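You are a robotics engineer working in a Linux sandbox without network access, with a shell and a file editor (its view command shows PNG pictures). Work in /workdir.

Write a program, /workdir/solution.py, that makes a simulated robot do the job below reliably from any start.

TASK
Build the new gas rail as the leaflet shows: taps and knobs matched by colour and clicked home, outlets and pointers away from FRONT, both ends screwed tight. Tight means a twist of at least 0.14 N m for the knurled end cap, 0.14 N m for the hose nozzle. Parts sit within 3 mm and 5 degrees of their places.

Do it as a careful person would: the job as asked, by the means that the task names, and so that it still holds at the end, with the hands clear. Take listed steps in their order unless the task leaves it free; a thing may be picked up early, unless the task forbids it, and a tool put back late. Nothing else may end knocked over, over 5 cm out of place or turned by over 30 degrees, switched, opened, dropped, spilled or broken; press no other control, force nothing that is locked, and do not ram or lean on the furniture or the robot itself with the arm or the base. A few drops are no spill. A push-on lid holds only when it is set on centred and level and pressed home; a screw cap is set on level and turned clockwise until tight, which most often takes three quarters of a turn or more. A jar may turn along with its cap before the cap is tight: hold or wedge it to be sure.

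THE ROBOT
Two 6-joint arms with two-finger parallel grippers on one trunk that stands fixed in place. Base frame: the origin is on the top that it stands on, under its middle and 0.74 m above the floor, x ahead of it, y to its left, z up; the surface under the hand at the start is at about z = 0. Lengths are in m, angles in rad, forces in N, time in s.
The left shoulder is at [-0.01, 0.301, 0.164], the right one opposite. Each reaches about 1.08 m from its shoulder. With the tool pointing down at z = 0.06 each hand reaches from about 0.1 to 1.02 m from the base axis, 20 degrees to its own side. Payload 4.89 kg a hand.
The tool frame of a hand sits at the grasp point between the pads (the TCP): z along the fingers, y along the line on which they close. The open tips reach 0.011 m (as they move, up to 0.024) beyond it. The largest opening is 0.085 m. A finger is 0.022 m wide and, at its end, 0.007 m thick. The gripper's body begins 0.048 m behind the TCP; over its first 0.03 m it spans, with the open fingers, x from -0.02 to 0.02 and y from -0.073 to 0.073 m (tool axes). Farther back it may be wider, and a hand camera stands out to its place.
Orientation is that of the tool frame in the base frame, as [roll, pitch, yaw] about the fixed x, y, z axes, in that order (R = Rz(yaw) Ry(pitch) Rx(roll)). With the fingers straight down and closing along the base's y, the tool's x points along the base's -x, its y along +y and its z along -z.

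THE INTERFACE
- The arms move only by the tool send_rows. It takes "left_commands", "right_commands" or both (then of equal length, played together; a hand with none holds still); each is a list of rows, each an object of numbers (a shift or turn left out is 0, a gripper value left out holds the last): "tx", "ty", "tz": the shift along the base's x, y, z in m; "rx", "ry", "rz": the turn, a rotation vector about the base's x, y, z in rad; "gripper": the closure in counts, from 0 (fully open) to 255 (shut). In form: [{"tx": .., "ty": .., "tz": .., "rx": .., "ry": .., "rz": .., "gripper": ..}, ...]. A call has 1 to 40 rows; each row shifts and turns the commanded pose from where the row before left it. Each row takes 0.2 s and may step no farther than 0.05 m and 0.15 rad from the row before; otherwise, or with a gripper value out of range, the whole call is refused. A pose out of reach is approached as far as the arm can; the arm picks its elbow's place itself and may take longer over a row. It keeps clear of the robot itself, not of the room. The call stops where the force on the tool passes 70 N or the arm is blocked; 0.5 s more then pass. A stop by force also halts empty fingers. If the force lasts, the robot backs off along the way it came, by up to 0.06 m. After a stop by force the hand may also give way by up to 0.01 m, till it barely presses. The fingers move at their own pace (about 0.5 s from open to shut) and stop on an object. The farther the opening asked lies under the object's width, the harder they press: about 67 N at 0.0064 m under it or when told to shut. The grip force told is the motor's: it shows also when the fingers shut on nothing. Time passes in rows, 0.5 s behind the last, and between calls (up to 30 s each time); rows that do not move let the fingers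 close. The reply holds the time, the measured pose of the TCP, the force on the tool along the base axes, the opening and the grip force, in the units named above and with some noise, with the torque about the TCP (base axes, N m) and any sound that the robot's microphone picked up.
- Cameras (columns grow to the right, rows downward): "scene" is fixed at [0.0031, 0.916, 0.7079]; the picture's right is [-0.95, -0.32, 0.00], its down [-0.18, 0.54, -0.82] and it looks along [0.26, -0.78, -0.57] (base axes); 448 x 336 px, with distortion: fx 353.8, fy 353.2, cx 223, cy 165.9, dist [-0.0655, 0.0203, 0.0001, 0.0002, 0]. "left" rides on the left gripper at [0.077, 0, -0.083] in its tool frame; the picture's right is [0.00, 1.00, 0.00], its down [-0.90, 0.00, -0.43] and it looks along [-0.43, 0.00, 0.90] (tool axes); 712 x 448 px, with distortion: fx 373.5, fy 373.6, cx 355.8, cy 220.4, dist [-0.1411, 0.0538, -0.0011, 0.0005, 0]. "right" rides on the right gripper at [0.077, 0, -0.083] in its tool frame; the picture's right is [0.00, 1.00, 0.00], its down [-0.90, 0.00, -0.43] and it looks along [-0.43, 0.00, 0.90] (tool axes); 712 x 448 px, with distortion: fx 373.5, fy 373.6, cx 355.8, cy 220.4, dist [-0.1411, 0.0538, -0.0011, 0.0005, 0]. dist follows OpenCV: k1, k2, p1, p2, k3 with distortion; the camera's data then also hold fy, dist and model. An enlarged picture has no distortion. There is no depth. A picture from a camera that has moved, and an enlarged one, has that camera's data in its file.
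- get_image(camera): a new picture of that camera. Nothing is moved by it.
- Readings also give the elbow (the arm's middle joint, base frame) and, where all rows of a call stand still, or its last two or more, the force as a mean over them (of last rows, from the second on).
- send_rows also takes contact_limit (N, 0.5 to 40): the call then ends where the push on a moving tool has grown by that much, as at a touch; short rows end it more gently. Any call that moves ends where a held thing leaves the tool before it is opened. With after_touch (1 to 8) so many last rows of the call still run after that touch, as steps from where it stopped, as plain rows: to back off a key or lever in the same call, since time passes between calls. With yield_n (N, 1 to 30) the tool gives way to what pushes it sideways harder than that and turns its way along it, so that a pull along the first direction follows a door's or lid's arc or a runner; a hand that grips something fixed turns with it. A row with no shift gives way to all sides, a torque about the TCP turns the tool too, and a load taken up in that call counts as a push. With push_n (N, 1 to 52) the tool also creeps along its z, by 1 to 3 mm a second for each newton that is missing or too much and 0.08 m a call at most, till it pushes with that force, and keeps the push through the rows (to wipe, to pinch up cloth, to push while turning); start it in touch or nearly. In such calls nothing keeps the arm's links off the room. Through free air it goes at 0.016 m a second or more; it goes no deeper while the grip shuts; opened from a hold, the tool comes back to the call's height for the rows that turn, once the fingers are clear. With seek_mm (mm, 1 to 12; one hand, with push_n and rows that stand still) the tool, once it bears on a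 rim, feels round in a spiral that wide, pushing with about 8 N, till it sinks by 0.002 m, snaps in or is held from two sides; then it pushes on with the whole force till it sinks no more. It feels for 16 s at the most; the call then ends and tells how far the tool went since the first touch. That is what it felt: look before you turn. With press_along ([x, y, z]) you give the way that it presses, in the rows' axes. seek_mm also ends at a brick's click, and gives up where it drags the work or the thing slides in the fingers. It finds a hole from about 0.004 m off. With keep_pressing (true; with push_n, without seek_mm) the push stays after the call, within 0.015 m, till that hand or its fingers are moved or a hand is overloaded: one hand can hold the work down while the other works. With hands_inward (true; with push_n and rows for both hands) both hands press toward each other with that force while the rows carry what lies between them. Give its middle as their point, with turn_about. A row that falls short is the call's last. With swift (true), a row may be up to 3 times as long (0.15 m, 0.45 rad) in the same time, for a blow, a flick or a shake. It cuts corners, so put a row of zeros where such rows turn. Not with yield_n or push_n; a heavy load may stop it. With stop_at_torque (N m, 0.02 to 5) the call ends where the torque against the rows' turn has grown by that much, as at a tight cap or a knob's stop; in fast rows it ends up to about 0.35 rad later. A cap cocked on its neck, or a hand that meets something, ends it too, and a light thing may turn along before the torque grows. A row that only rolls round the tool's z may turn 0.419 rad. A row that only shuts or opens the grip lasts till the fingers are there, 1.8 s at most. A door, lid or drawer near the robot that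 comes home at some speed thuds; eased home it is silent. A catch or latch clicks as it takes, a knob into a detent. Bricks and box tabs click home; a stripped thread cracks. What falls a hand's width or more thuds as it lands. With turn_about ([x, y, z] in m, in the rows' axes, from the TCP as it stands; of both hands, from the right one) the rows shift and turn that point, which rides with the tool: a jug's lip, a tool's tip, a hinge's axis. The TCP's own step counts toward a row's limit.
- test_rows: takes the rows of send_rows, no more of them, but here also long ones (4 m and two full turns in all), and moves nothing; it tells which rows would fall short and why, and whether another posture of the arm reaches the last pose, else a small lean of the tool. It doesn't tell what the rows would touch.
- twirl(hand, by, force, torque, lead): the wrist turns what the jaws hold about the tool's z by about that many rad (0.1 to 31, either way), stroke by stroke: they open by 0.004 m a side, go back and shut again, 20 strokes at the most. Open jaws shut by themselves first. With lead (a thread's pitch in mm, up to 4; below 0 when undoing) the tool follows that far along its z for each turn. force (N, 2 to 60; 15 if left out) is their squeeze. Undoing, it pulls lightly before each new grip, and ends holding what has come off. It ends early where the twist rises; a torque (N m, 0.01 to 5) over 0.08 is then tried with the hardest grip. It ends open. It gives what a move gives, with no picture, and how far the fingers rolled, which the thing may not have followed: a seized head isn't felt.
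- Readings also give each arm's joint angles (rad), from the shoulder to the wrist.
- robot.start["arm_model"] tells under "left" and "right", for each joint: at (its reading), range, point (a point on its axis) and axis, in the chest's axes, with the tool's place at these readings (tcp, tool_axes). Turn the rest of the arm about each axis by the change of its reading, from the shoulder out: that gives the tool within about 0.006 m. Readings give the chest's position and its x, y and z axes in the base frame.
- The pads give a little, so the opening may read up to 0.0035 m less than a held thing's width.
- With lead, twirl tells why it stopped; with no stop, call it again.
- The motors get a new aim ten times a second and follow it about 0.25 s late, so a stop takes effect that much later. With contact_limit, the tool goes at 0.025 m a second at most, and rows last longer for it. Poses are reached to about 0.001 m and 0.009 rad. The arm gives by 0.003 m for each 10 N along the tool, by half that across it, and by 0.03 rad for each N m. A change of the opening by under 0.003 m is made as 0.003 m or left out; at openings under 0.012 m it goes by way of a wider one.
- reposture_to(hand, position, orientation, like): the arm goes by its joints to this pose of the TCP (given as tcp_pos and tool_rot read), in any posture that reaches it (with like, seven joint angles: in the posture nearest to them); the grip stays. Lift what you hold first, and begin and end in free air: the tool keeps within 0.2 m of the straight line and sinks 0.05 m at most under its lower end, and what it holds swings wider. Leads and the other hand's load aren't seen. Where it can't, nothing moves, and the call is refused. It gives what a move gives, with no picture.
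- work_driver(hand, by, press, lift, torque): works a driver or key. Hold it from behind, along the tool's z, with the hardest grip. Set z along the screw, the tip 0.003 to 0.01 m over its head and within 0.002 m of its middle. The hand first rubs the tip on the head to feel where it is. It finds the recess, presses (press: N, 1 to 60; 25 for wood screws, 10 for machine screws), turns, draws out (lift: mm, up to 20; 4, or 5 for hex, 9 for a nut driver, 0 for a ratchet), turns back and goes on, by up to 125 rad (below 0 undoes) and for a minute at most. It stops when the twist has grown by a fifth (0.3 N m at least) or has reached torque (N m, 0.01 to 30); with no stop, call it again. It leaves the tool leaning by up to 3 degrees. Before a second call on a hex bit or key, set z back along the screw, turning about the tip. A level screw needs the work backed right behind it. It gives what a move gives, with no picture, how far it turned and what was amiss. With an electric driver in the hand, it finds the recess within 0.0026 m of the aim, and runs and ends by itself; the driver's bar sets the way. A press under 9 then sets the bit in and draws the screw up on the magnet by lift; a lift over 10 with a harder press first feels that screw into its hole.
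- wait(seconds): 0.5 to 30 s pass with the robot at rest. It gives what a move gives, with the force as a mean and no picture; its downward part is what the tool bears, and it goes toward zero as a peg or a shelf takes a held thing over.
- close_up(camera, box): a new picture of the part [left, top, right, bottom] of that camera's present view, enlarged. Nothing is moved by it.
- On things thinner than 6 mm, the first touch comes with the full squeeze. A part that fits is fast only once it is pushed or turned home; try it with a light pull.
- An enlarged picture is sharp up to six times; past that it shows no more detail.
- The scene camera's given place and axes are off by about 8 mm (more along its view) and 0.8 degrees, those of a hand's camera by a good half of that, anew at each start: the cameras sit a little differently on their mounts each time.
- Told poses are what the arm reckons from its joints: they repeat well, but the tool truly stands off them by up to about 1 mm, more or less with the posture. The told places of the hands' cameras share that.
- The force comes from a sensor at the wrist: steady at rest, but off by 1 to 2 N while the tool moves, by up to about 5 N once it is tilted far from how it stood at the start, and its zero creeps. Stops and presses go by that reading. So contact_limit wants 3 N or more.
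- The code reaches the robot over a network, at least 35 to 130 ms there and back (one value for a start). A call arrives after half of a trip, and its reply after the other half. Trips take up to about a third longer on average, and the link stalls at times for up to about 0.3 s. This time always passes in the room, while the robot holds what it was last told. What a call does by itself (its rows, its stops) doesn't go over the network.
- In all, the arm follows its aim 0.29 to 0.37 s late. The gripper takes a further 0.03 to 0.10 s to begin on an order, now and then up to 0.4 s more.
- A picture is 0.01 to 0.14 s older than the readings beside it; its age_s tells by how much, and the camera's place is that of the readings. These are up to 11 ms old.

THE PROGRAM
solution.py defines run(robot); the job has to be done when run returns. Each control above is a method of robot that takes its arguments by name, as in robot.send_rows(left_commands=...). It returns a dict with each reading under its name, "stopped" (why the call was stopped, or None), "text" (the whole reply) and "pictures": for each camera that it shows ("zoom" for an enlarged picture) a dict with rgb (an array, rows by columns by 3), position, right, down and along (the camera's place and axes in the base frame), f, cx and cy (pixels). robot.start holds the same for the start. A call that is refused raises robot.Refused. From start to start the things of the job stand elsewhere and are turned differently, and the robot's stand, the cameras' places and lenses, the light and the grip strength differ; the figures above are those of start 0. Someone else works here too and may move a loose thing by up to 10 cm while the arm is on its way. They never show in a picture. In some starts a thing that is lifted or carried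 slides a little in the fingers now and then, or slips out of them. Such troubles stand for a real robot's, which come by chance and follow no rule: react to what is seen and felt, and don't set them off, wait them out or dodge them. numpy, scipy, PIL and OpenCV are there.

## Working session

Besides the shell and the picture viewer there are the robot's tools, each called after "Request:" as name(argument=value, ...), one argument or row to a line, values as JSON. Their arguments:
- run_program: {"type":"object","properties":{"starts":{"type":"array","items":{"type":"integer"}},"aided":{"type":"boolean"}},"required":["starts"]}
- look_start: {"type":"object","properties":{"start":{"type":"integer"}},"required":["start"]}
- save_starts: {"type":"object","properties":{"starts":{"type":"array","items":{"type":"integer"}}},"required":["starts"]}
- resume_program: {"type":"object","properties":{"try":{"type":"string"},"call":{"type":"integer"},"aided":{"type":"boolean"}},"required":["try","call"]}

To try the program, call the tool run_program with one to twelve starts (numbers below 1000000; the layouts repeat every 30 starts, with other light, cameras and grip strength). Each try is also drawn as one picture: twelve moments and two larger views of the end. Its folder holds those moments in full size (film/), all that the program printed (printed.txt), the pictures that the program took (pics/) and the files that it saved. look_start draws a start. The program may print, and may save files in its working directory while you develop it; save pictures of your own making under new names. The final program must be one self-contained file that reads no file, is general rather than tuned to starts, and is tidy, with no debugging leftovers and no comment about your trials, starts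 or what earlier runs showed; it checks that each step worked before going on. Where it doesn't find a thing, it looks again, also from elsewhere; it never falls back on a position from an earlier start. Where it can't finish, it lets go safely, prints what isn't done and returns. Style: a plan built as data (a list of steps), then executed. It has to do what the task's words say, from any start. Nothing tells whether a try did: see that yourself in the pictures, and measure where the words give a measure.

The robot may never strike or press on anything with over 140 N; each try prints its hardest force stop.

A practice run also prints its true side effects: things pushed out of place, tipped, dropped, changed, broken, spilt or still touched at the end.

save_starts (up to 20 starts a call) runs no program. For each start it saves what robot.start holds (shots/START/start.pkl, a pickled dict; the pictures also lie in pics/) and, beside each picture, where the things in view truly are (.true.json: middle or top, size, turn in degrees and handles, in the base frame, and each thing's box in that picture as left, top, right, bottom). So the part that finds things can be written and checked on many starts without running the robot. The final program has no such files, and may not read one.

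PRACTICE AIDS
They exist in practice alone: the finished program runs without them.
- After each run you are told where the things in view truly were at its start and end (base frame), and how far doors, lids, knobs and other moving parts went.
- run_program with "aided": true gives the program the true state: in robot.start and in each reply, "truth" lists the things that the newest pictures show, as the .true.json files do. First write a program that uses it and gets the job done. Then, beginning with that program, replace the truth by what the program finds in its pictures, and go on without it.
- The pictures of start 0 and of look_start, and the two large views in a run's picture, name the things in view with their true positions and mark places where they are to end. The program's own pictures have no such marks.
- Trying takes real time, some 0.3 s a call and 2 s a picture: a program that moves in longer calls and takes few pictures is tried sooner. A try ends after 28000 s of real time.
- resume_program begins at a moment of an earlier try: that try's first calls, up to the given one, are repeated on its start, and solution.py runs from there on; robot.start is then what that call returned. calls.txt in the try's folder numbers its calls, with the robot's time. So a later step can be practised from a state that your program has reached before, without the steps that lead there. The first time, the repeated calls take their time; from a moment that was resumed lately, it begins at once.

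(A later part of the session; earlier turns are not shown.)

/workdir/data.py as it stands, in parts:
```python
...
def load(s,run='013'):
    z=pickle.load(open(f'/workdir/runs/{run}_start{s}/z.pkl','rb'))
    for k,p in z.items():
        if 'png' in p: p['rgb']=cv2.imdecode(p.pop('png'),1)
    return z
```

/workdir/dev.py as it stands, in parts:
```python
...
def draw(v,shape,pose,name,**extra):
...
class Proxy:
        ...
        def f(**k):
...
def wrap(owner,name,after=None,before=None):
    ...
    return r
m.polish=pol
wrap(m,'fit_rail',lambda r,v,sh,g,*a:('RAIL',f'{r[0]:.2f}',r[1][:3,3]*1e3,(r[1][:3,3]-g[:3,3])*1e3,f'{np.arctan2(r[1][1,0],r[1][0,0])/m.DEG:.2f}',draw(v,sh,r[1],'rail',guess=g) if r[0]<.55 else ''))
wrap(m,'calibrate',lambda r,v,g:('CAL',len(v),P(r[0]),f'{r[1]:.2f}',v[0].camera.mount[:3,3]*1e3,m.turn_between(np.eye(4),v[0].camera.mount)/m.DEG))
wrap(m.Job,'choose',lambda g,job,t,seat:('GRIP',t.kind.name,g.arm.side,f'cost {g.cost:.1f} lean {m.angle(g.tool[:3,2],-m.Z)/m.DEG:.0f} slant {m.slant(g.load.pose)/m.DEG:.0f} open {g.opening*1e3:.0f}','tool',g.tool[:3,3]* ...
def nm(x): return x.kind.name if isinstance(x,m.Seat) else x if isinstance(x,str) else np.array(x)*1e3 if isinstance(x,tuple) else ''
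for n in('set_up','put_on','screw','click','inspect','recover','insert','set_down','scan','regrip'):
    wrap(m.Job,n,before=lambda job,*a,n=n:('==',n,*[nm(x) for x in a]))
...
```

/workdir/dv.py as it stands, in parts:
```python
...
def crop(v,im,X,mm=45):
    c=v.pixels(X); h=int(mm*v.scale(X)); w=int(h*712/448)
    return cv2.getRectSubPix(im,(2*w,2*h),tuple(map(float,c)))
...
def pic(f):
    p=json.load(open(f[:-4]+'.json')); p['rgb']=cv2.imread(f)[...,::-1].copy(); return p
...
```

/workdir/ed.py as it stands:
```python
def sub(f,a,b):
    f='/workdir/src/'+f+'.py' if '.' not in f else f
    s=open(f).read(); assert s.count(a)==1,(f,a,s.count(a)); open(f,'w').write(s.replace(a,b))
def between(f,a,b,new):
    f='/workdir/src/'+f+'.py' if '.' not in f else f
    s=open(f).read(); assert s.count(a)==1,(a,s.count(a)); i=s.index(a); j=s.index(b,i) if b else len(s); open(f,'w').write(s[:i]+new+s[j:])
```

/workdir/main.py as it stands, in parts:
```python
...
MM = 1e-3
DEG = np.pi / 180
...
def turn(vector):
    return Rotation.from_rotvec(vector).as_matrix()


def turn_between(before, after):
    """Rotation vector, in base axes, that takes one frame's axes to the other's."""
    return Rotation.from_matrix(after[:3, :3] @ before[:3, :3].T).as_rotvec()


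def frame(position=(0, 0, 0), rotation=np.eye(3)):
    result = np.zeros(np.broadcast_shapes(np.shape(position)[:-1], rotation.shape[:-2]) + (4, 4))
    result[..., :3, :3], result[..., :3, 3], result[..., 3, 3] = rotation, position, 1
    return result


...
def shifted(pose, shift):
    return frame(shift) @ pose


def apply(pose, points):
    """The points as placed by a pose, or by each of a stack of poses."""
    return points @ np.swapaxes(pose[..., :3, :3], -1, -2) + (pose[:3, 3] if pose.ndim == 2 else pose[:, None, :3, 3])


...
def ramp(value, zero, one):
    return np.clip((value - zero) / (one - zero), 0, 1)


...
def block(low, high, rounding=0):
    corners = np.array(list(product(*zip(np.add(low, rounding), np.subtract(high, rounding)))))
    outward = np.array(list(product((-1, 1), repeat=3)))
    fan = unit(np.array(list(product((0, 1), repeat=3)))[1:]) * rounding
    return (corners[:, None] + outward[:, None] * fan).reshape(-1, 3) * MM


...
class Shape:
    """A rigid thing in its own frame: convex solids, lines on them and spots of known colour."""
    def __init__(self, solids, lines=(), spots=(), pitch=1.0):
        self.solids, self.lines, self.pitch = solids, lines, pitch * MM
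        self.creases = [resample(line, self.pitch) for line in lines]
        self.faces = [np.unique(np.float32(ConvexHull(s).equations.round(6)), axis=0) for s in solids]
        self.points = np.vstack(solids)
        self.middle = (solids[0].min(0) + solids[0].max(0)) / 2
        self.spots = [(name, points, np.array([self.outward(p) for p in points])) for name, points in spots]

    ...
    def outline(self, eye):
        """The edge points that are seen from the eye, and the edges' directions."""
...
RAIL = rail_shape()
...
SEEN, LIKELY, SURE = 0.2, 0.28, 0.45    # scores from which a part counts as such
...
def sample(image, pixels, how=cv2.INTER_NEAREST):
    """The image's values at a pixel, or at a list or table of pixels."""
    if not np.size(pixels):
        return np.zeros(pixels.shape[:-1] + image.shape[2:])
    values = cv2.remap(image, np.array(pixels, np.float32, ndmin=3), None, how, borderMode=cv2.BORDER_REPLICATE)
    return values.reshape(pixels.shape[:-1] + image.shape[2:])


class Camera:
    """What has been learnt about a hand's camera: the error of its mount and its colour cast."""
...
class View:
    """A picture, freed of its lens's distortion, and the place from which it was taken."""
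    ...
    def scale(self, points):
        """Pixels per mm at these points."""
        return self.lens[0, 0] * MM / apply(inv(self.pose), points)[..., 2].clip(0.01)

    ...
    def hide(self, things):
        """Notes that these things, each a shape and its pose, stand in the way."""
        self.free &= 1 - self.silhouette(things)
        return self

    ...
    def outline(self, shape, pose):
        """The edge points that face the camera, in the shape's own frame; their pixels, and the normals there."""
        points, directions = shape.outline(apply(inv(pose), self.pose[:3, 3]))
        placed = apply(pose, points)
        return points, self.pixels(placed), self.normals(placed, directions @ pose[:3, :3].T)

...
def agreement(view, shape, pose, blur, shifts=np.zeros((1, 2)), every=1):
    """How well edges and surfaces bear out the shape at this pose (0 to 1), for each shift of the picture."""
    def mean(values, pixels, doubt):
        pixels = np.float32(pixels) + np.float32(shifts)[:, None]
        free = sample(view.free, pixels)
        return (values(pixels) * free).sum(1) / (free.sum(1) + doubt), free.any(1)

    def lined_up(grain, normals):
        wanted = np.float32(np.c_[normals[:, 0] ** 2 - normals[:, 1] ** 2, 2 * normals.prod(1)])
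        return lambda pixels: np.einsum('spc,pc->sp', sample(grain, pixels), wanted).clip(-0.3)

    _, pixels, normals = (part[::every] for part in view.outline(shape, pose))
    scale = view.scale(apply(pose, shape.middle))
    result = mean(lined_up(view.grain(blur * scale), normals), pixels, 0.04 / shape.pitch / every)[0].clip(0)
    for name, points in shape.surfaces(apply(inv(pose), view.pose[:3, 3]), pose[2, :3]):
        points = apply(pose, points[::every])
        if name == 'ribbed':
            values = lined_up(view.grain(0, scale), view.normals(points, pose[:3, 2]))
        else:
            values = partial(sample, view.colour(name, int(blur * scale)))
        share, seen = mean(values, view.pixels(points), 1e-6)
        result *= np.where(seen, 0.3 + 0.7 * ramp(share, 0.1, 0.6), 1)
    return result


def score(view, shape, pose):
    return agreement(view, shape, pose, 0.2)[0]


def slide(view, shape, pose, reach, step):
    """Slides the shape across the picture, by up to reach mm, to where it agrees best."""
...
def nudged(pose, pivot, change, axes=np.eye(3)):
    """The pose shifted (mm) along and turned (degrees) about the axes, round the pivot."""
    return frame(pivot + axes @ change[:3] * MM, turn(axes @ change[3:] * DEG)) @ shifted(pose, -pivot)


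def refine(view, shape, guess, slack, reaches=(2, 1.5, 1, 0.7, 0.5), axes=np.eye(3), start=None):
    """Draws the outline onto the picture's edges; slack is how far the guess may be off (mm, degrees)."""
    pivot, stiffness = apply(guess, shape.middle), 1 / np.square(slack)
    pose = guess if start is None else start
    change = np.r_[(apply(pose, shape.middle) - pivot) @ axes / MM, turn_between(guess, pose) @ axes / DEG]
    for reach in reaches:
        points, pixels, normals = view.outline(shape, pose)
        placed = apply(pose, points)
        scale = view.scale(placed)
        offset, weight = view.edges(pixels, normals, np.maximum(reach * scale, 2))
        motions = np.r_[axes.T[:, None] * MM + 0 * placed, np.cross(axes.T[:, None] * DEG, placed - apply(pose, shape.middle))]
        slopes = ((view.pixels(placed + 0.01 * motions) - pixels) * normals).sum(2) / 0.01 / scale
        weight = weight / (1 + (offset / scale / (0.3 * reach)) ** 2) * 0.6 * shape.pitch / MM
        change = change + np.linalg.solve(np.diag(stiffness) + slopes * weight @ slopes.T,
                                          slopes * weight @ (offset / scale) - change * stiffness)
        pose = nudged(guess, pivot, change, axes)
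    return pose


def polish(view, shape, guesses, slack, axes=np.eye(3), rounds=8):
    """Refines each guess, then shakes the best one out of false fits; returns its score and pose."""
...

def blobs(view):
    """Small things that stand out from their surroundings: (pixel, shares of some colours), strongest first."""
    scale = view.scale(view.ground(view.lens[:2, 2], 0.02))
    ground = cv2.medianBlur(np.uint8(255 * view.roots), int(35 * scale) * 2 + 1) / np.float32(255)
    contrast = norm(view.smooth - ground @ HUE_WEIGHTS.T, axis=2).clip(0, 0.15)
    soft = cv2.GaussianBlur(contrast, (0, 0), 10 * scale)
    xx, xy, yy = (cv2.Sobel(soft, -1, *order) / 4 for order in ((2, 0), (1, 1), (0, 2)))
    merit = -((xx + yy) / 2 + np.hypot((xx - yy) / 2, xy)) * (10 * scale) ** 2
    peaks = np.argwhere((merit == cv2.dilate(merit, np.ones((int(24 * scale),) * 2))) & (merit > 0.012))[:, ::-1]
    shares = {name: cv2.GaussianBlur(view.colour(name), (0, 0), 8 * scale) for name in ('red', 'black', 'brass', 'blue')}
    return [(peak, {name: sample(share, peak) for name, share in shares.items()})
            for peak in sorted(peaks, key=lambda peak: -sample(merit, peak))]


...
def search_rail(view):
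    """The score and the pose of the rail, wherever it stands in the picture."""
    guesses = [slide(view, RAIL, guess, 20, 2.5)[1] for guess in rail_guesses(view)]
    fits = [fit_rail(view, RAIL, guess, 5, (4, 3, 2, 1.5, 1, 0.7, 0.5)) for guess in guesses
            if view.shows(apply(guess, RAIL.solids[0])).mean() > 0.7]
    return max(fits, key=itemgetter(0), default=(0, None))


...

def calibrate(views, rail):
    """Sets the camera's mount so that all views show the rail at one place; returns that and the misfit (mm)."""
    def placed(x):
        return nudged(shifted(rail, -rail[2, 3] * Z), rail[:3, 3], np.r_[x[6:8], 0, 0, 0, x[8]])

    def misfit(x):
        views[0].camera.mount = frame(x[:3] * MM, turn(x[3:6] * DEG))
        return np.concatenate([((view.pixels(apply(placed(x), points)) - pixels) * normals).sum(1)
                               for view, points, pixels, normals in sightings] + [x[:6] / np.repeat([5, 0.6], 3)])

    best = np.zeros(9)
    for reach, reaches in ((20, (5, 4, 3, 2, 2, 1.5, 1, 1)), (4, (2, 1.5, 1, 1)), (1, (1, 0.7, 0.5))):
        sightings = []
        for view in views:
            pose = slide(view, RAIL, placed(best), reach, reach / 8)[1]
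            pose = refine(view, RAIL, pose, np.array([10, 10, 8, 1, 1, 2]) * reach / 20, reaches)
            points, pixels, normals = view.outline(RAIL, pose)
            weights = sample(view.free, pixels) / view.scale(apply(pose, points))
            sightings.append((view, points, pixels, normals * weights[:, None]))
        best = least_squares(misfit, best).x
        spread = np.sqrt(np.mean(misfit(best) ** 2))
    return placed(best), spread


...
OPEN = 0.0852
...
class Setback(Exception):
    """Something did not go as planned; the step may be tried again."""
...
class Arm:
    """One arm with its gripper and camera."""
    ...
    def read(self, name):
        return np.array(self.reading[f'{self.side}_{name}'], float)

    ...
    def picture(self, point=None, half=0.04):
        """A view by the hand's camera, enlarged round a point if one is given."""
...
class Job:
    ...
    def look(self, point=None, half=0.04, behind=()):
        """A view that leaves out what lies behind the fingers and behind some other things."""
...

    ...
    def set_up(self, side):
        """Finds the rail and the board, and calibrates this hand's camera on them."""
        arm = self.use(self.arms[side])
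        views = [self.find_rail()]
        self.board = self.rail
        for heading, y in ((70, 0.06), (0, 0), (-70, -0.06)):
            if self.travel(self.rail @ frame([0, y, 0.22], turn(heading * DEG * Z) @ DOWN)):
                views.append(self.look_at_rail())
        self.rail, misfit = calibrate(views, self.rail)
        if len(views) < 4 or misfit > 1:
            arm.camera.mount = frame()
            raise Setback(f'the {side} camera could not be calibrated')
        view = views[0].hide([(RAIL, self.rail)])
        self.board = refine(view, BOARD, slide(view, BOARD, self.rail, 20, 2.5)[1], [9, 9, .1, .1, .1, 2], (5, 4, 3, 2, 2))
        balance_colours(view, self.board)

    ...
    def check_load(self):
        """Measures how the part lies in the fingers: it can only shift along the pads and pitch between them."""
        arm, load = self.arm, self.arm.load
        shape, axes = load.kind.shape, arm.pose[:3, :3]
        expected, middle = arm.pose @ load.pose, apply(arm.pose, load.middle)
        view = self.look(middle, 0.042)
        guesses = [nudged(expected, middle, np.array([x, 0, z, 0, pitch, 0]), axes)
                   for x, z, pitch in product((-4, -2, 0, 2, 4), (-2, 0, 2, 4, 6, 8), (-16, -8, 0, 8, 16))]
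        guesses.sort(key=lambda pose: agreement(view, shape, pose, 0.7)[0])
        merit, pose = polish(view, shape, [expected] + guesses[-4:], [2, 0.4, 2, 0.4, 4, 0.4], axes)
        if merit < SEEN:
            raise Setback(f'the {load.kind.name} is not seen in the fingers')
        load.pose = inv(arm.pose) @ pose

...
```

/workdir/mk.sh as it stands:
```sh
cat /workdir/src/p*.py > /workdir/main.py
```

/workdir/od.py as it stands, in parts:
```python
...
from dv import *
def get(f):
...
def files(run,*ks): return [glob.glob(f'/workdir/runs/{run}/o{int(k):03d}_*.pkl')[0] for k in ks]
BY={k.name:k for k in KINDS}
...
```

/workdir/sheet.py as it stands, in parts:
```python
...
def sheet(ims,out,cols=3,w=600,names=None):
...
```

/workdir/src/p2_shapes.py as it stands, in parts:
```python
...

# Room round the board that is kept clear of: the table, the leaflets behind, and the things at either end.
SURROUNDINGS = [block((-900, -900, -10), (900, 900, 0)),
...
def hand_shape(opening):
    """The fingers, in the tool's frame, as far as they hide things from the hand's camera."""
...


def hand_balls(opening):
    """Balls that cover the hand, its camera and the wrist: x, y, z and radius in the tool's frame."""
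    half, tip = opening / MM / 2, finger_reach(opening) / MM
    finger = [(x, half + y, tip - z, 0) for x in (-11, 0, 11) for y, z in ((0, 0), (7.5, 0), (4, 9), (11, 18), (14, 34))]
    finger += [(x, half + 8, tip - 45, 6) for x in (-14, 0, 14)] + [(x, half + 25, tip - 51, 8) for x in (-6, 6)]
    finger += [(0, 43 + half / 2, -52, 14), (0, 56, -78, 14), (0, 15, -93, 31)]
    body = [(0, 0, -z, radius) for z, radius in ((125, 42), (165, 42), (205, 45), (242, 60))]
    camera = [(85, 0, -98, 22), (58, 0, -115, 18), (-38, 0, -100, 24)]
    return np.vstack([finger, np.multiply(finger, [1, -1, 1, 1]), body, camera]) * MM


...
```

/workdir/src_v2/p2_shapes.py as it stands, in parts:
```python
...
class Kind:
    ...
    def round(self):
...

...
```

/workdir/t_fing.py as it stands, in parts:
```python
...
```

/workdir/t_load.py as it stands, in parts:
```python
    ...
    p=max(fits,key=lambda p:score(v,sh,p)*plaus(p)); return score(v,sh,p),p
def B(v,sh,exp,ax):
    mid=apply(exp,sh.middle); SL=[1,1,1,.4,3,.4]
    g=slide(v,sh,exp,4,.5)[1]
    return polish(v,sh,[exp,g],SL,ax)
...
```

```bash
cd /workdir && python - <<'E'
from ed import *
sub('p2_shapes','''def hand_balls(opening):''','''def pads_shape():
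    """The pads of the open hand, in the tool's frame."""
    pad, strip = block((-9.5, 41.9, -26.9), (10.5, 49.4, 8.4)), np.array([[10.5, 49.4, -26.9], [10.5, 44.4, -26.9], [10.5, 44.4, 8.4]])
    return Shape([pad, pad * [1, -1, 1]], [strip * MM, strip * [MM, -MM, MM]])


def hand_balls(opening):''')
between('p3_vision','def calibrate(views, rail):',None,'''def calibrate(views, rail, own_view, tool):
    """Sets the camera's mount so that the views agree on the rail, and its own view shows the pads where they are.

    Returns the rail's pose and the misfit in mm."""
    def placed(x):
        return nudged(shifted(rail, -rail[2, 3] * Z), rail[:3, 3], np.r_[x[6:8], 0, 0, 0, x[8]])

    def sighting(view, shape, place, weight):
        pose = slide(view, shape, place(best), reach, reach / 8)[1]
        pose = refine(view, shape, pose, np.array([10, 10, 8, 1, 1, 2]) * reach / 20, reaches)
        points, pixels, normals = view.outline(shape, pose)
        normals *= weight * (sample(view.free, pixels) / view.scale(apply(pose, points)))[:, None]
        return lambda x: ((view.pixels(apply(place(x), points)) - pixels) * normals).sum(1)

    def misfit(x):
        own_view.camera.mount = frame(x[:3] * MM, turn(x[3:6] * DEG))
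        return np.concatenate([errors(x) for errors in sightings] + [x[:6] / np.repeat([5, 0.6], 3)])

    best = np.zeros(9)
    for reach, reaches in ((20, (5, 4, 3, 2, 2, 1.5, 1, 1)), (4, (2, 1.5, 1, 1)), (1, (1, 0.7, 0.5))):
        sightings = [sighting(view, RAIL, placed, 1) for view in views]
        if reach < 20:
            sightings.append(sighting(own_view, pads_shape(), lambda _: tool, 6))
        best = least_squares(misfit, best).x
        spread = np.sqrt(np.mean(misfit(best) ** 2))
    return placed(best), spread


''')
sub('p6_job',"calibrate(views, self.rail)","calibrate(views, self.rail, arm.picture(), arm.pose)")
sub('dev.py',"lambda r,v,g:('CAL'","lambda r,v,g,*a:('CAL'")
E
sh mk.sh; ls runs/017_start9/pics | head -30; cat > t_cal2.py <<'E'
from od import *
from t_fing import views
np.set_printoptions(precision=2)
import re
for run in sorted(glob.glob('runs/017*')):
    log=open(run+'/log.txt').read(); st=int(run.split('start')[1])
    M=np.array(eval(re.search(r'(?:manifold|work board) (\[[^\]]+\])',open('layouts.txt').read().split(f'== {st}')[1]+' manifold [0,0,0]')[1]))
    for side in('right','left'):
        fs=[f for f in sorted(glob.glob(f'{run}/pics/*_{side}.png')) if not f.split('/')[-1].startswith('000')][:4]
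        cam=Camera(); V=[View(pic(f),cam) for f in fs]; own=View(pic(fs[-1]),cam)
        s0=pickle.load(open(f'shots/{st}/start.pkl','rb'))
        class R: start=s0
        eye=Arm(R,side).eye
        for v in V: v.hide([(hand_shape(OPEN),v.told@inv(eye))])
        g=search_rail(V[0])[1]; tool=own.told@inv(eye)
        r,mis=calibrate(V,g,own,tool)
        p=polish(own,pads_shape(),[tool],[2,2,2,.5,.5,.5],tool[:3,:3]); e=inv(tool)@p[1]
        print(st,side,f'{mis:.2f}',(r[:2,3]-M[:2])/MM,round(np.arctan2(r[1,0],r[0,0])/DEG,2),cam.mount[:3,3]/MM,turn_between(np.eye(4),cam.mount)/DEG,'pads',round(p[0],2),e[:3,3]/MM,flush=True)
E
python t_cal2.py
```

```text
000_left.json
000_left.png
000_right.json
000_right.png
000_scene.json
000_scene.png
006_right.json
006_right.png
010_right.json
010_right.png
013_right.json
013_right.png
017_right.json
017_right.png
021_right.json
021_right.png
022_zoom.json
022_zoom.png
023_zoom.json
023_zoom.png
024_zoom.json
024_zoom.png
025_zoom.json
025_zoom.png
026_zoom.json
026_zoom.png
027_zoom.json
027_zoom.png
029_zoom.json
029_zoom.png
10 right 0.23 [0.19 0.06] 0.31 [-1.6  -0.17 -3.96] [ 0.13  0.09 -0.29] pads 0.71 [ 0.03 -0.06  0.  ]
10 left 0.07 [ 1.04 -0.15] 0.01 [ 0.   -1.08 -3.43] [-0.42 -0.06 -0.15] pads 0.72 [-0.01 -0.04  0.25]
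13 right 0.13 [-0.03  0.54] 0.05 [-1.02  6.15 -6.17] [ 0.24  0.38 -0.14] pads 0.67 [ 0.02 -0.01  0.32]
13 left 0.16 [-0.21  1.27] -0.36 [1.27 1.32 3.55] [-0.14  0.07  0.25] pads 0.72 [ 0.11 -0.04 -0.24]
15 right 0.12 [-0.18  0.67] -0.25 [-2.23 -1.74  0.9 ] [-0.02  0.09  0.23] pads 0.74 [0.04 0.03 0.09]
15 left 0.12 [-0.54  0.73] 0.07 [ 3.04 -0.2  -2.73] [0.25 0.65 0.17] pads 0.7 [ 0.09 -0.    0.02]
17 right 0.11 [-0.64  1.32] 0.03 [ 0.61 -2.09 -9.64] [ 0.04 -0.06 -0.07] pads 0.68 [ 0.04 -0.01  0.73]
17 left 0.14 [-0.57  0.57] -0.1 [-4.25 -1.39  1.14] [0.7  0.32 0.35] pads 0.74 [0.06 0.02 0.04]
19 right 0.11 [0.29 0.34] 0.23 [0.64 1.53 0.84] [-0.2   0.12 -0.1 ] pads 0.74 [ 0.09  0.03 -0.08]
19 left 0.12 [0.89 0.81] 0.05 [ 1.43 -2.48 -5.19] [-0.22  0.3   0.06] pads 0.68 [-0.   -0.01  0.48]
20 right 0.17 [0.03 0.89] -0.05 [-1.7   1.88 -3.68] [-0.08  0.03  0.36] pads 0.7 [0.05 0.02 0.05]
20 left 0.14 [-0.21  0.58] 0.04 [-3.39  5.14 -8.49] [ 0.33  0.17 -0.23] pads 0.67 [-0.04 -0.02  1.38]
21 right 0.26 [1.28 0.47] 0.23 [-2.3  -1.37  2.49] [-0.44  0.05 -0.03] pads 0.73 [ 0.04 -0.07  0.1 ]
21 left 0.24 [0.74 0.76] 0.27 [-3.84  1.9   9.64] [-0.03 -0.14  0.02] pads 0.74 [ 0.09  0.02 -2.48]
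25 right 0.11 [-0.16 -0.51] -0.09 [ 1.5  -0.21 -4.31] [-0.19  0.09 -0.07] pads 0.7 [ 0.1  -0.04  0.25]
25 left 0.14 [0.54 1.14] -0.05 [ 1.92 -5.65 -2.84] [-0.33  0.11 -0.05] pads 0.72 [0.12 0.04 0.02]
26 right 0.24 [-0.63  0.02] 0.48 [-1.89 -2.99 -4.24] [ 0.61  0.4  -0.28] pads 0.74 [ 0.11 -0.05  0.03]
26 left 0.13 [-0.47 -0.69] 0.54 [ 1.46 -1.77  2.  ] [-0.02 -0.1   0.24] pads 0.77 [ 0.06 -0.05 -0.04]
3 right 0.25 [-1.16  0.2 ] -0.26 [-0.89 -2.18  0.74] [ 0.27 -0.2   0.43] pads 0.78 [0.04 0.04 0.06]
3 left 0.22 [-0.25  0.26] 0.21 [ 0.38  7.1  -0.24] [ 0.13 -0.15 -0.24] pads 0.68 [ 0.06 -0.04  0.14]
7 right 0.17 [-0.07 -0.62] 0.36 [-1.99  3.18 -7.78] [ 0.06 -0.04 -0.29] pads 0.68 [-0.03 -0.06  0.47]
7 left 0.09 [ 1.5  -1.54] 0.41 [ 4.38 -2.66 -7.61] [-0.06  0.14 -0.14] pads 0.68 [-0.01 -0.05  0.15]
9 right 0.05 [0.5 0.9] -0.07 [-4.58  0.39  2.13] [0.19 0.18 0.03] pads 0.69 [0.05 0.02 0.08]
9 left 0.30 [-0.01  0.8 ] -0.23 [-0.39  2.86  1.09] [-0.02  0.26  0.12] pads 0.71 [0.13 0.06 0.07]
```

```bash
cd /workdir && cat > t_cal3.py <<'E'
from od import *
ims=[]
for st,side in ((21,'left'),(20,'left')):
        run=f'runs/017_start{st}'
        fs=[f for f in sorted(glob.glob(f'{run}/pics/*_{side}.png')) if not f.split('/')[-1].startswith('000')][:4]
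        cam=Camera(); V=[View(pic(f),cam) for f in fs]; v=own=View(pic(fs[-1]),cam)
        s0=pickle.load(open(f'shots/{st}/start.pkl','rb'))
        class R: start=s0
        eye=Arm(R,side).eye
        for w in V: w.hide([(hand_shape(OPEN),w.told@inv(eye))])
        g=search_rail(V[0])[1]; tool=own.told@inv(eye)
        r,mis=calibrate(V,g,own,tool)
        p=polish(own,pads_shape(),[tool],[2,2,2,.5,.5,.5],tool[:3,:3]); print(score(own,pads_shape(),tool),p[0])
        K=3; im=cv2.resize(np.uint8(255*(v.rgb[...,::-1]/255)**.6),None,fx=K,fy=K,interpolation=cv2.INTER_CUBIC)
        for t,c in ((tool,(255,0,255)),(p[1],(0,255,0))):
          for u in v.outline(pads_shape(),t)[1]: cv2.circle(im,tuple(((u+.5)*K*16-8).round().astype(int)),14,c,-1,cv2.LINE_AA,4)
        ims.append(im[K*230:,K*60:K*652])
cv2.imwrite('v/a.png',np.vstack(ims))
E
python t_cal3.py
```

```text
0.5425403800294352 0.741793015423943
0.6373560095346102 0.670268069031418
```

View /workdir/v/a.png

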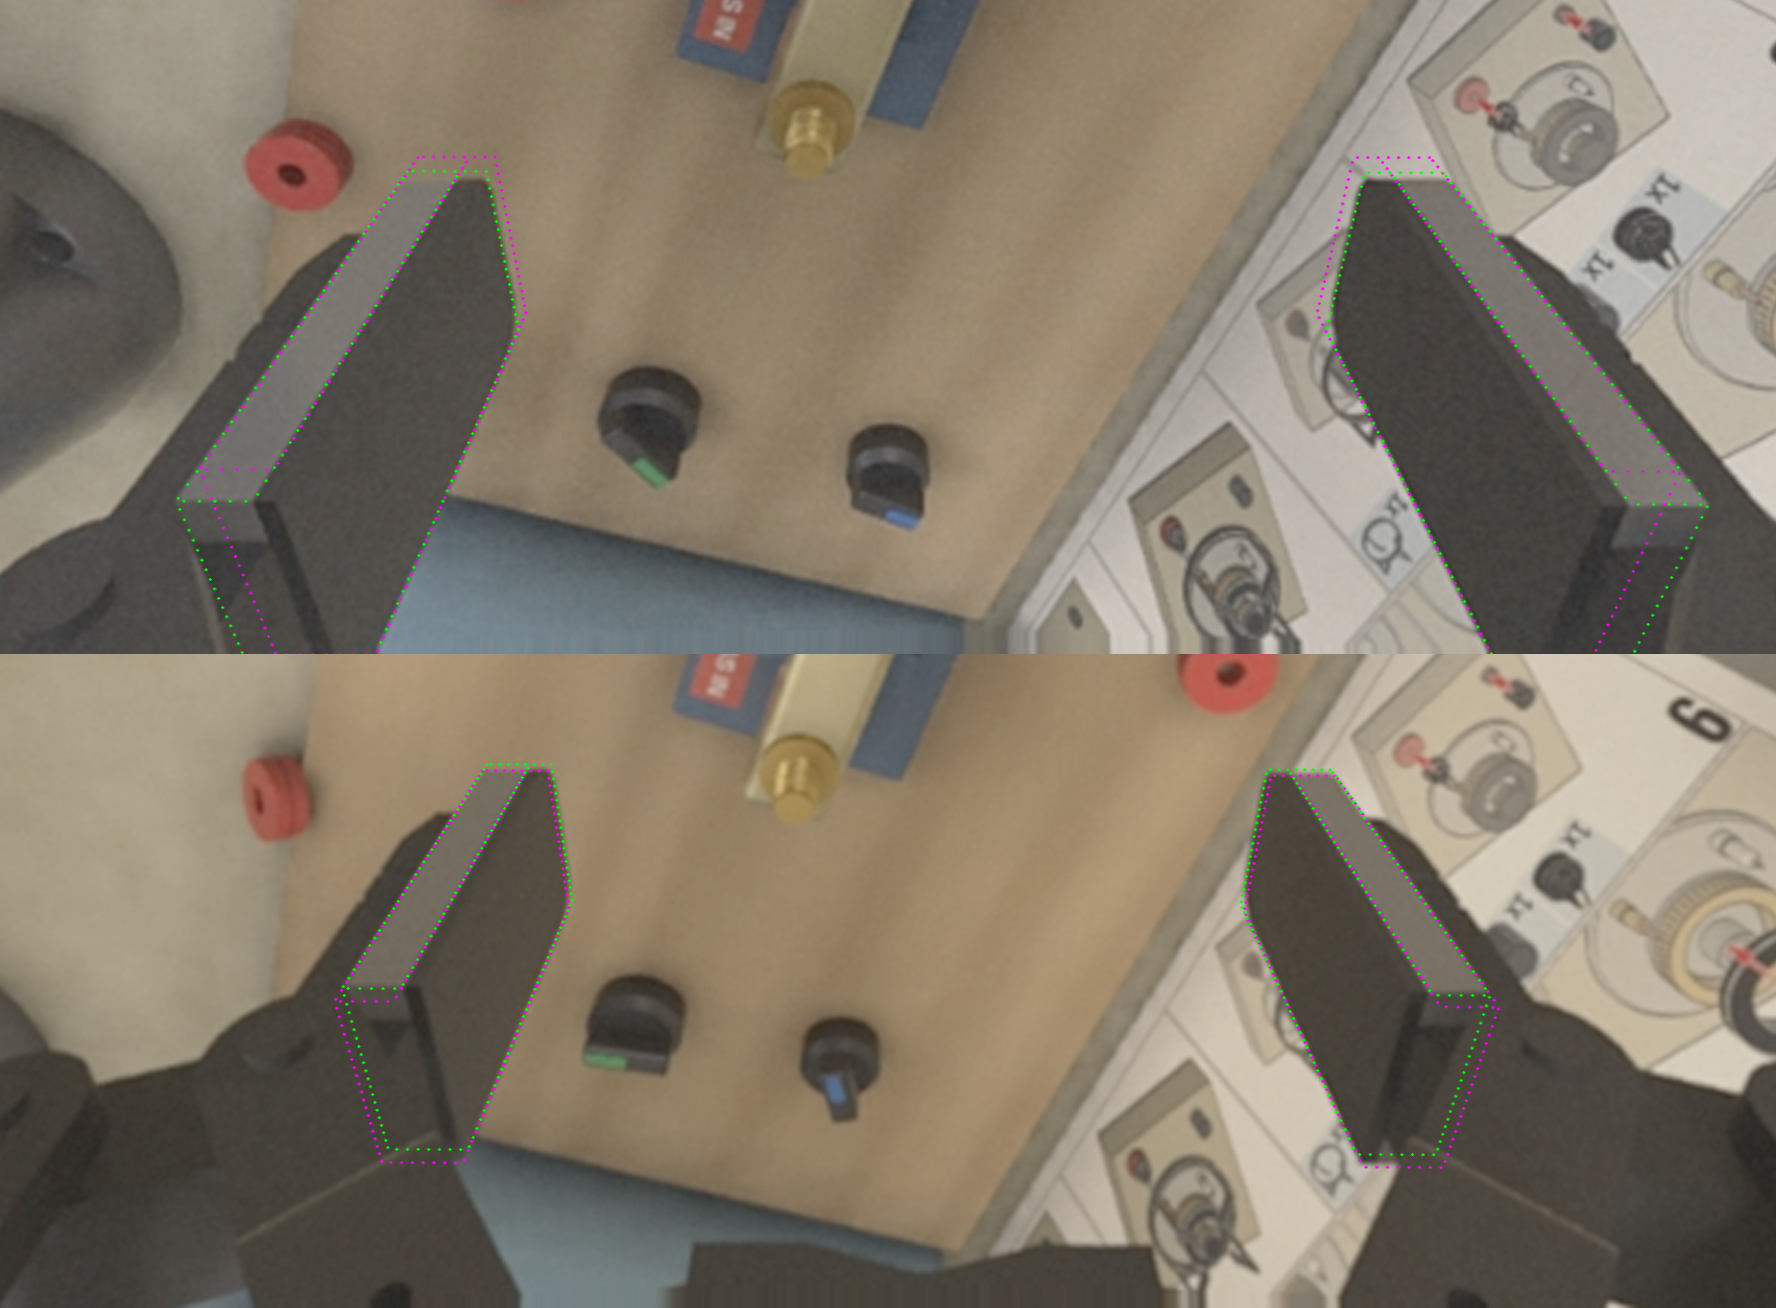

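```bash
cd /workdir && python - <<'E'
from ed import *
between('p2_shapes','def pads_shape():','def hand_balls(opening):','')
sub('p2_shapes','''# Room round the board''','''# The long edges of the open hand's pads, in the tool's frame.
PADS = Shape([], [np.array([[x, side * y, -24], [x, side * y, 5]]) * MM
                  for x, y in ((10.5, 44.4), (10.5, 49.4), (-9.5, 41.9)) for side in (1, -1)])

# Room round the board''')
sub('p1_geometry','''        self.points = np.vstack(solids)
        self.middle = (solids[0].min(0) + solids[0].max(0)) / 2
''','''        self.points = np.vstack(solids or lines)
        bulk = solids[0] if solids else self.points
        self.middle = (bulk.min(0) + bulk.max(0)) / 2
''')
sub('p3_vision','pads_shape()','PADS')
E
sh mk.sh; sed -i 's/pads_shape()/PADS/' t_cal2.py; python t_cal2.py
```

```text
10 right 0.25 [ 0.09 -0.02] 0.26 [-1.52 -0.68 -3.16] [ 0.08  0.04 -0.26] pads 0.76 [ 0.11 -0.03 -0.  ]
10 left 0.06 [ 1.02 -0.05] 0.07 [-0.21 -1.27 -2.87] [-0.43 -0.   -0.21] pads 0.77 [-0.08 -0.02 -0.  ]
13 right 0.16 [-0.02  0.42] -0.1 [-0.59  6.28 -6.51] [0.27 0.25 0.  ] pads 0.76 [ 0.12  0.02 -0.  ]
13 left 0.12 [-0.36  1.01] -0.5 [1.72 1.41 3.61] [-0.08 -0.07  0.4 ] pads 0.75 [0.13 0.   0.  ]
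15 right 0.09 [-0.11  0.71] -0.3 [-1.99 -2.04  1.37] [-0.07  0.02  0.28] pads 0.74 [ 0.08  0.01 -0.  ]
15 left 0.06 [-0.53  0.57] 0.02 [ 3.2  -0.38 -2.13] [0.24 0.61 0.22] pads 0.77 [ 0.02 -0.02  0.  ]
17 right 0.08 [-0.69  1.24] -0.02 [  0.84  -1.85 -10.07] [ 0.09 -0.11 -0.01] pads 0.76 [0.11 0.04 0.  ]
17 left 0.16 [-0.54  0.67] -0.06 [-4.28 -1.49  1.42] [0.68 0.33 0.32] pads 0.75 [ 0.05  0.   -0.  ]
19 right 0.08 [0.39 0.55] 0.29 [0.42 1.3  1.43] [-0.24  0.19 -0.14] pads 0.77 [-0.05 -0.03 -0.  ]
19 left 0.14 [0.83 0.75] -0.05 [ 1.76 -2.36 -5.24] [-0.18  0.2   0.15] pads 0.77 [ 0.    0.02 -0.  ]
20 right 0.11 [0.   0.86] -0.12 [-1.45  1.55 -3.1 ] [-0.12 -0.05  0.44] pads 0.76 [0.08 0.01 0.  ]
20 left 0.24 [-0.14  0.58] 0.11 [-3.4   5.7  -9.57] [ 0.38  0.2  -0.21] pads 0.77 [ 0.01 -0.   -0.  ]
21 right 0.24 [1.24 0.54] 0.31 [-2.5  -1.17  2.45] [-0.39  0.12 -0.12] pads 0.76 [ 0.   -0.03 -0.  ]
21 left 0.10 [0.5  0.77] 0.02 [-3.35  1.05 11.35] [-0.1  -0.34  0.15] pads 0.76 [ 0.04 -0.   -0.  ]
25 right 0.09 [-0.2  -0.44] -0.1 [ 1.51 -0.19 -4.38] [-0.18  0.09 -0.07] pads 0.76 [ 0.15  0.   -0.  ]
25 left 0.16 [0.59 1.02] -0.06 [ 2.05 -5.64 -3.02] [-0.34  0.07 -0.03] pads 0.76 [ 0.22  0.05 -0.  ]
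26 right 0.16 [-0.56 -0.  ] 0.39 [-1.78 -3.55 -3.46] [ 0.52  0.34 -0.22] pads 0.75 [ 0.2  -0.01  0.  ]
26 left 0.15 [-0.64 -0.97] 0.51 [ 1.4  -1.44  1.7 ] [ 0.05 -0.12  0.23] pads 0.76 [ 0.03 -0.02 -0.  ]
3 right 0.24 [-1.21  0.13] -0.2 [-1.03 -2.67  1.64] [ 0.22 -0.13  0.39] pads 0.77 [ 0.06  0.01 -0.  ]
3 left 0.21 [-0.27  0.23] 0.14 [0.49 6.89 0.38] [ 0.13 -0.2  -0.21] pads 0.73 [-0.01 -0.03 -0.  ]
7 right 0.07 [-0.09 -0.58] 0.4 [-2.21  3.07 -7.79] [ 0.04  0.01 -0.38] pads 0.75 [ 0.11  0.   -0.  ]
7 left 0.10 [ 1.29 -1.78] 0.39 [ 4.43 -2.57 -7.76] [-0.02  0.13 -0.14] pads 0.76 [ 0.08  0.01 -0.  ]
9 right 0.06 [0.54 0.77] -0.12 [-4.4   0.36  2.2 ] [0.18 0.12 0.07] pads 0.75 [ 0.05  0.02 -0.  ]
9 left 0.33 [-0.02  0.52] -0.43 [0.23 2.41 1.89] [-0.09  0.05  0.31] pads 0.76 [ 0.13  0.03 -0.  ]
```

```bash
cd /workdir && python - <<'E'
from ed import *
sub('p3_vision','''(free.sum(1) + doubt), free.any(1)''','''(free.sum(1) + doubt), ramp(free.sum(1), 0, 8 / every)''')
sub('p3_vision','''result *= np.where(seen, 0.3 + 0.7 * ramp(share, 0.1, 0.6), 1)''','''result *= 1 - 0.7 * seen * ramp(share, 0.6, 0.1)''')
sub('p3_vision','''def refine(view, shape,''','''def departure(shape, guess, pose, axes):
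    """The nudge, round the shape's middle, that takes the guess to the pose."""
    return np.r_[(apply(pose, shape.middle) - apply(guess, shape.middle)) @ axes / MM, turn_between(guess, pose) @ axes / DEG]


def refine(view, shape,''')
sub('p3_vision','''    change = np.r_[(apply(pose, shape.middle) - pivot) @ axes / MM, turn_between(guess, pose) @ axes / DEG]
''','''    change = departure(shape, guess, pose, axes)
''')
sub('p3_vision','''def blobs(view):''','''def fit_held(view, shape, expected, axes):
    """The score and the pose of a held part, which may have slid a little along the pads or pitched between them."""
    shape, middle = Shape(shape.solids, shape.lines), apply(expected, shape.middle)

    def merit(pose, blur=0.2):
        doubt = norm(departure(shape, expected, pose, axes) / [4, 4, 7, 9, 9, 9])
        return agreement(view, shape, pose, blur)[0] * np.exp(-doubt ** 2 / 2)

    starts = [nudged(expected, middle, np.array([x, 0, z, 0, pitch, 0]), axes)
              for x, z, pitch in product((-4, -2, 0, 2, 4), (-4, -2, 0, 2, 4, 6, 8), (-12, -6, 0, 6, 12))]
    starts = [expected, *sorted(starts, key=partial(merit, blur=0.5))[-8:]]
    pose = max((refine(view, shape, expected, [1.5, 1, 2, 0.4, 3, 0.4], axes=axes, start=start) for start in starts), key=merit)
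    return score(view, shape, pose), pose


def blobs(view):''')
between('p6_job','''        """Measures how the part lies in the fingers''','''        if merit < SEEN:
            raise Setback(f'the {load''','''        """Measures how the part lies in the fingers."""
        arm, load = self.arm, self.arm.load
        view = self.look(apply(arm.pose, load.middle), 0.042)
        merit, pose = fit_held(view, load.kind.shape, arm.pose @ load.pose, arm.pose[:3, :3])
''')
sub('p6_job','''        if merit < SEEN:
            raise Setback(f'the {load''','''        if merit < LIKELY:
            raise Setback(f'the {load''')
sub('dev.py',"m.polish=pol\n","""m.polish=pol
def held(r,v,shape,g,ax):
    kind=[x.name for x in m.KINDS if x.shape is shape][0]; d=m.departure(shape,g,r[1],ax)
    return 'FIT','check_load',kind,f'{r[0]:.2f}','d',d[:3],d[3:],draw(v,shape,r[1],'check_load',guess=g,kind=kind,score=r[0])
wrap(m,'fit_held',held)
""")
E
sh mk.sh; sed -i 's/^def B(v,sh,exp,ax):/def C(v,sh,exp,ax): return fit_held(v,sh,exp,ax)\ndef B(v,sh,exp,ax):/; s/if d\[.score.\]<.22: continue/pass/' t_load.py; python t_load.py C 017 016 | tail -40
```

```text
start0/o055 hose nozzle 0.40 [-1.1  0.1 -1.  -0.1]
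start10/o059 ignition switch 0.72 [-0.3  0.1 -3.1 -0.5]
start17/o047 green tap 0.71 [0.7 0.2 2.4 0.9]
start20/o083 green tap 0.16 [-0.5 -0.   0.3 -2. ]
start20/o093 green tap 0.29 [-0.7  0.2 -1.  -0.4]
start20/o102 green tap 0.35 [-0.7  0.2 -1.2 -0.2]
start20/o114 green tap 0.35 [-0.8  0.3 -0.7 -0.1]
start20/o126 green tap 0.33 [0.2 0.5 0.4 1.7]
start9/o045 hose nozzle 0.29 [-0.7  0.2 -1.1  1.4]
start9/o049 end cap 0.26 [0.3 0.7 1.  0.3]
start9/o053 blue tap 0.43 [0.5 0.5 0.1 0.8]
start9/o056 green tap 0.42 [ 0.6  0.7  0.7 -0.7]
start9/o094 green tap 0.19 [-0.5  0.  -1.2 -0.7]
start9/o104 green tap 0.26 [-0.4  0.  -0.5  0.8]
start9/o106 green tap 0.44 [-0.9  0.1 -1.1  0.2]
nozzle 19 mean [ 0.63 -0.14  0.08 -0.34  0.17] sd [0.11 0.7  0.52 0.62 0.96]
cap 15 mean [0.58 0.09 0.14 0.04 0.06] sd [0.09 0.6  0.52 0.69 0.46]
tap 52 mean [ 0.62 -0.2  -0.07 -0.4  -0.13] sd [0.15 0.66 0.58 0.71 0.63]
switch 39 mean [ 0.71  0.26 -0.04 -0.08  0.32] sd [0.02 0.37 0.66 0.62 0.37]
knob 36 mean [ 0.69  0.07 -0.07 -0.07 -0.98] sd [0.05 0.4  0.65 0.32 0.23]
```

```bash
cd /workdir && python - <<'E'
from od import *
ims=[];names=[]
for r,ks in (('13',(115,121,128)),('20',(60,70,78,82,92)),('9',(57,80,103))):
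  for k in ks:
    d=get(files('017_start'+r,k)[0]); v=d['view']
    ims.append(crop(v,draw(v,BY[d['kind']].shape,d['pose']),d['point'],42)); names.append(f"{r}:{k} {d['kind']} {d['score']:.2f}")
sheet(ims,'v/a.png',cols=4,w=480,names=names)
E
```

```text
(no output)
```

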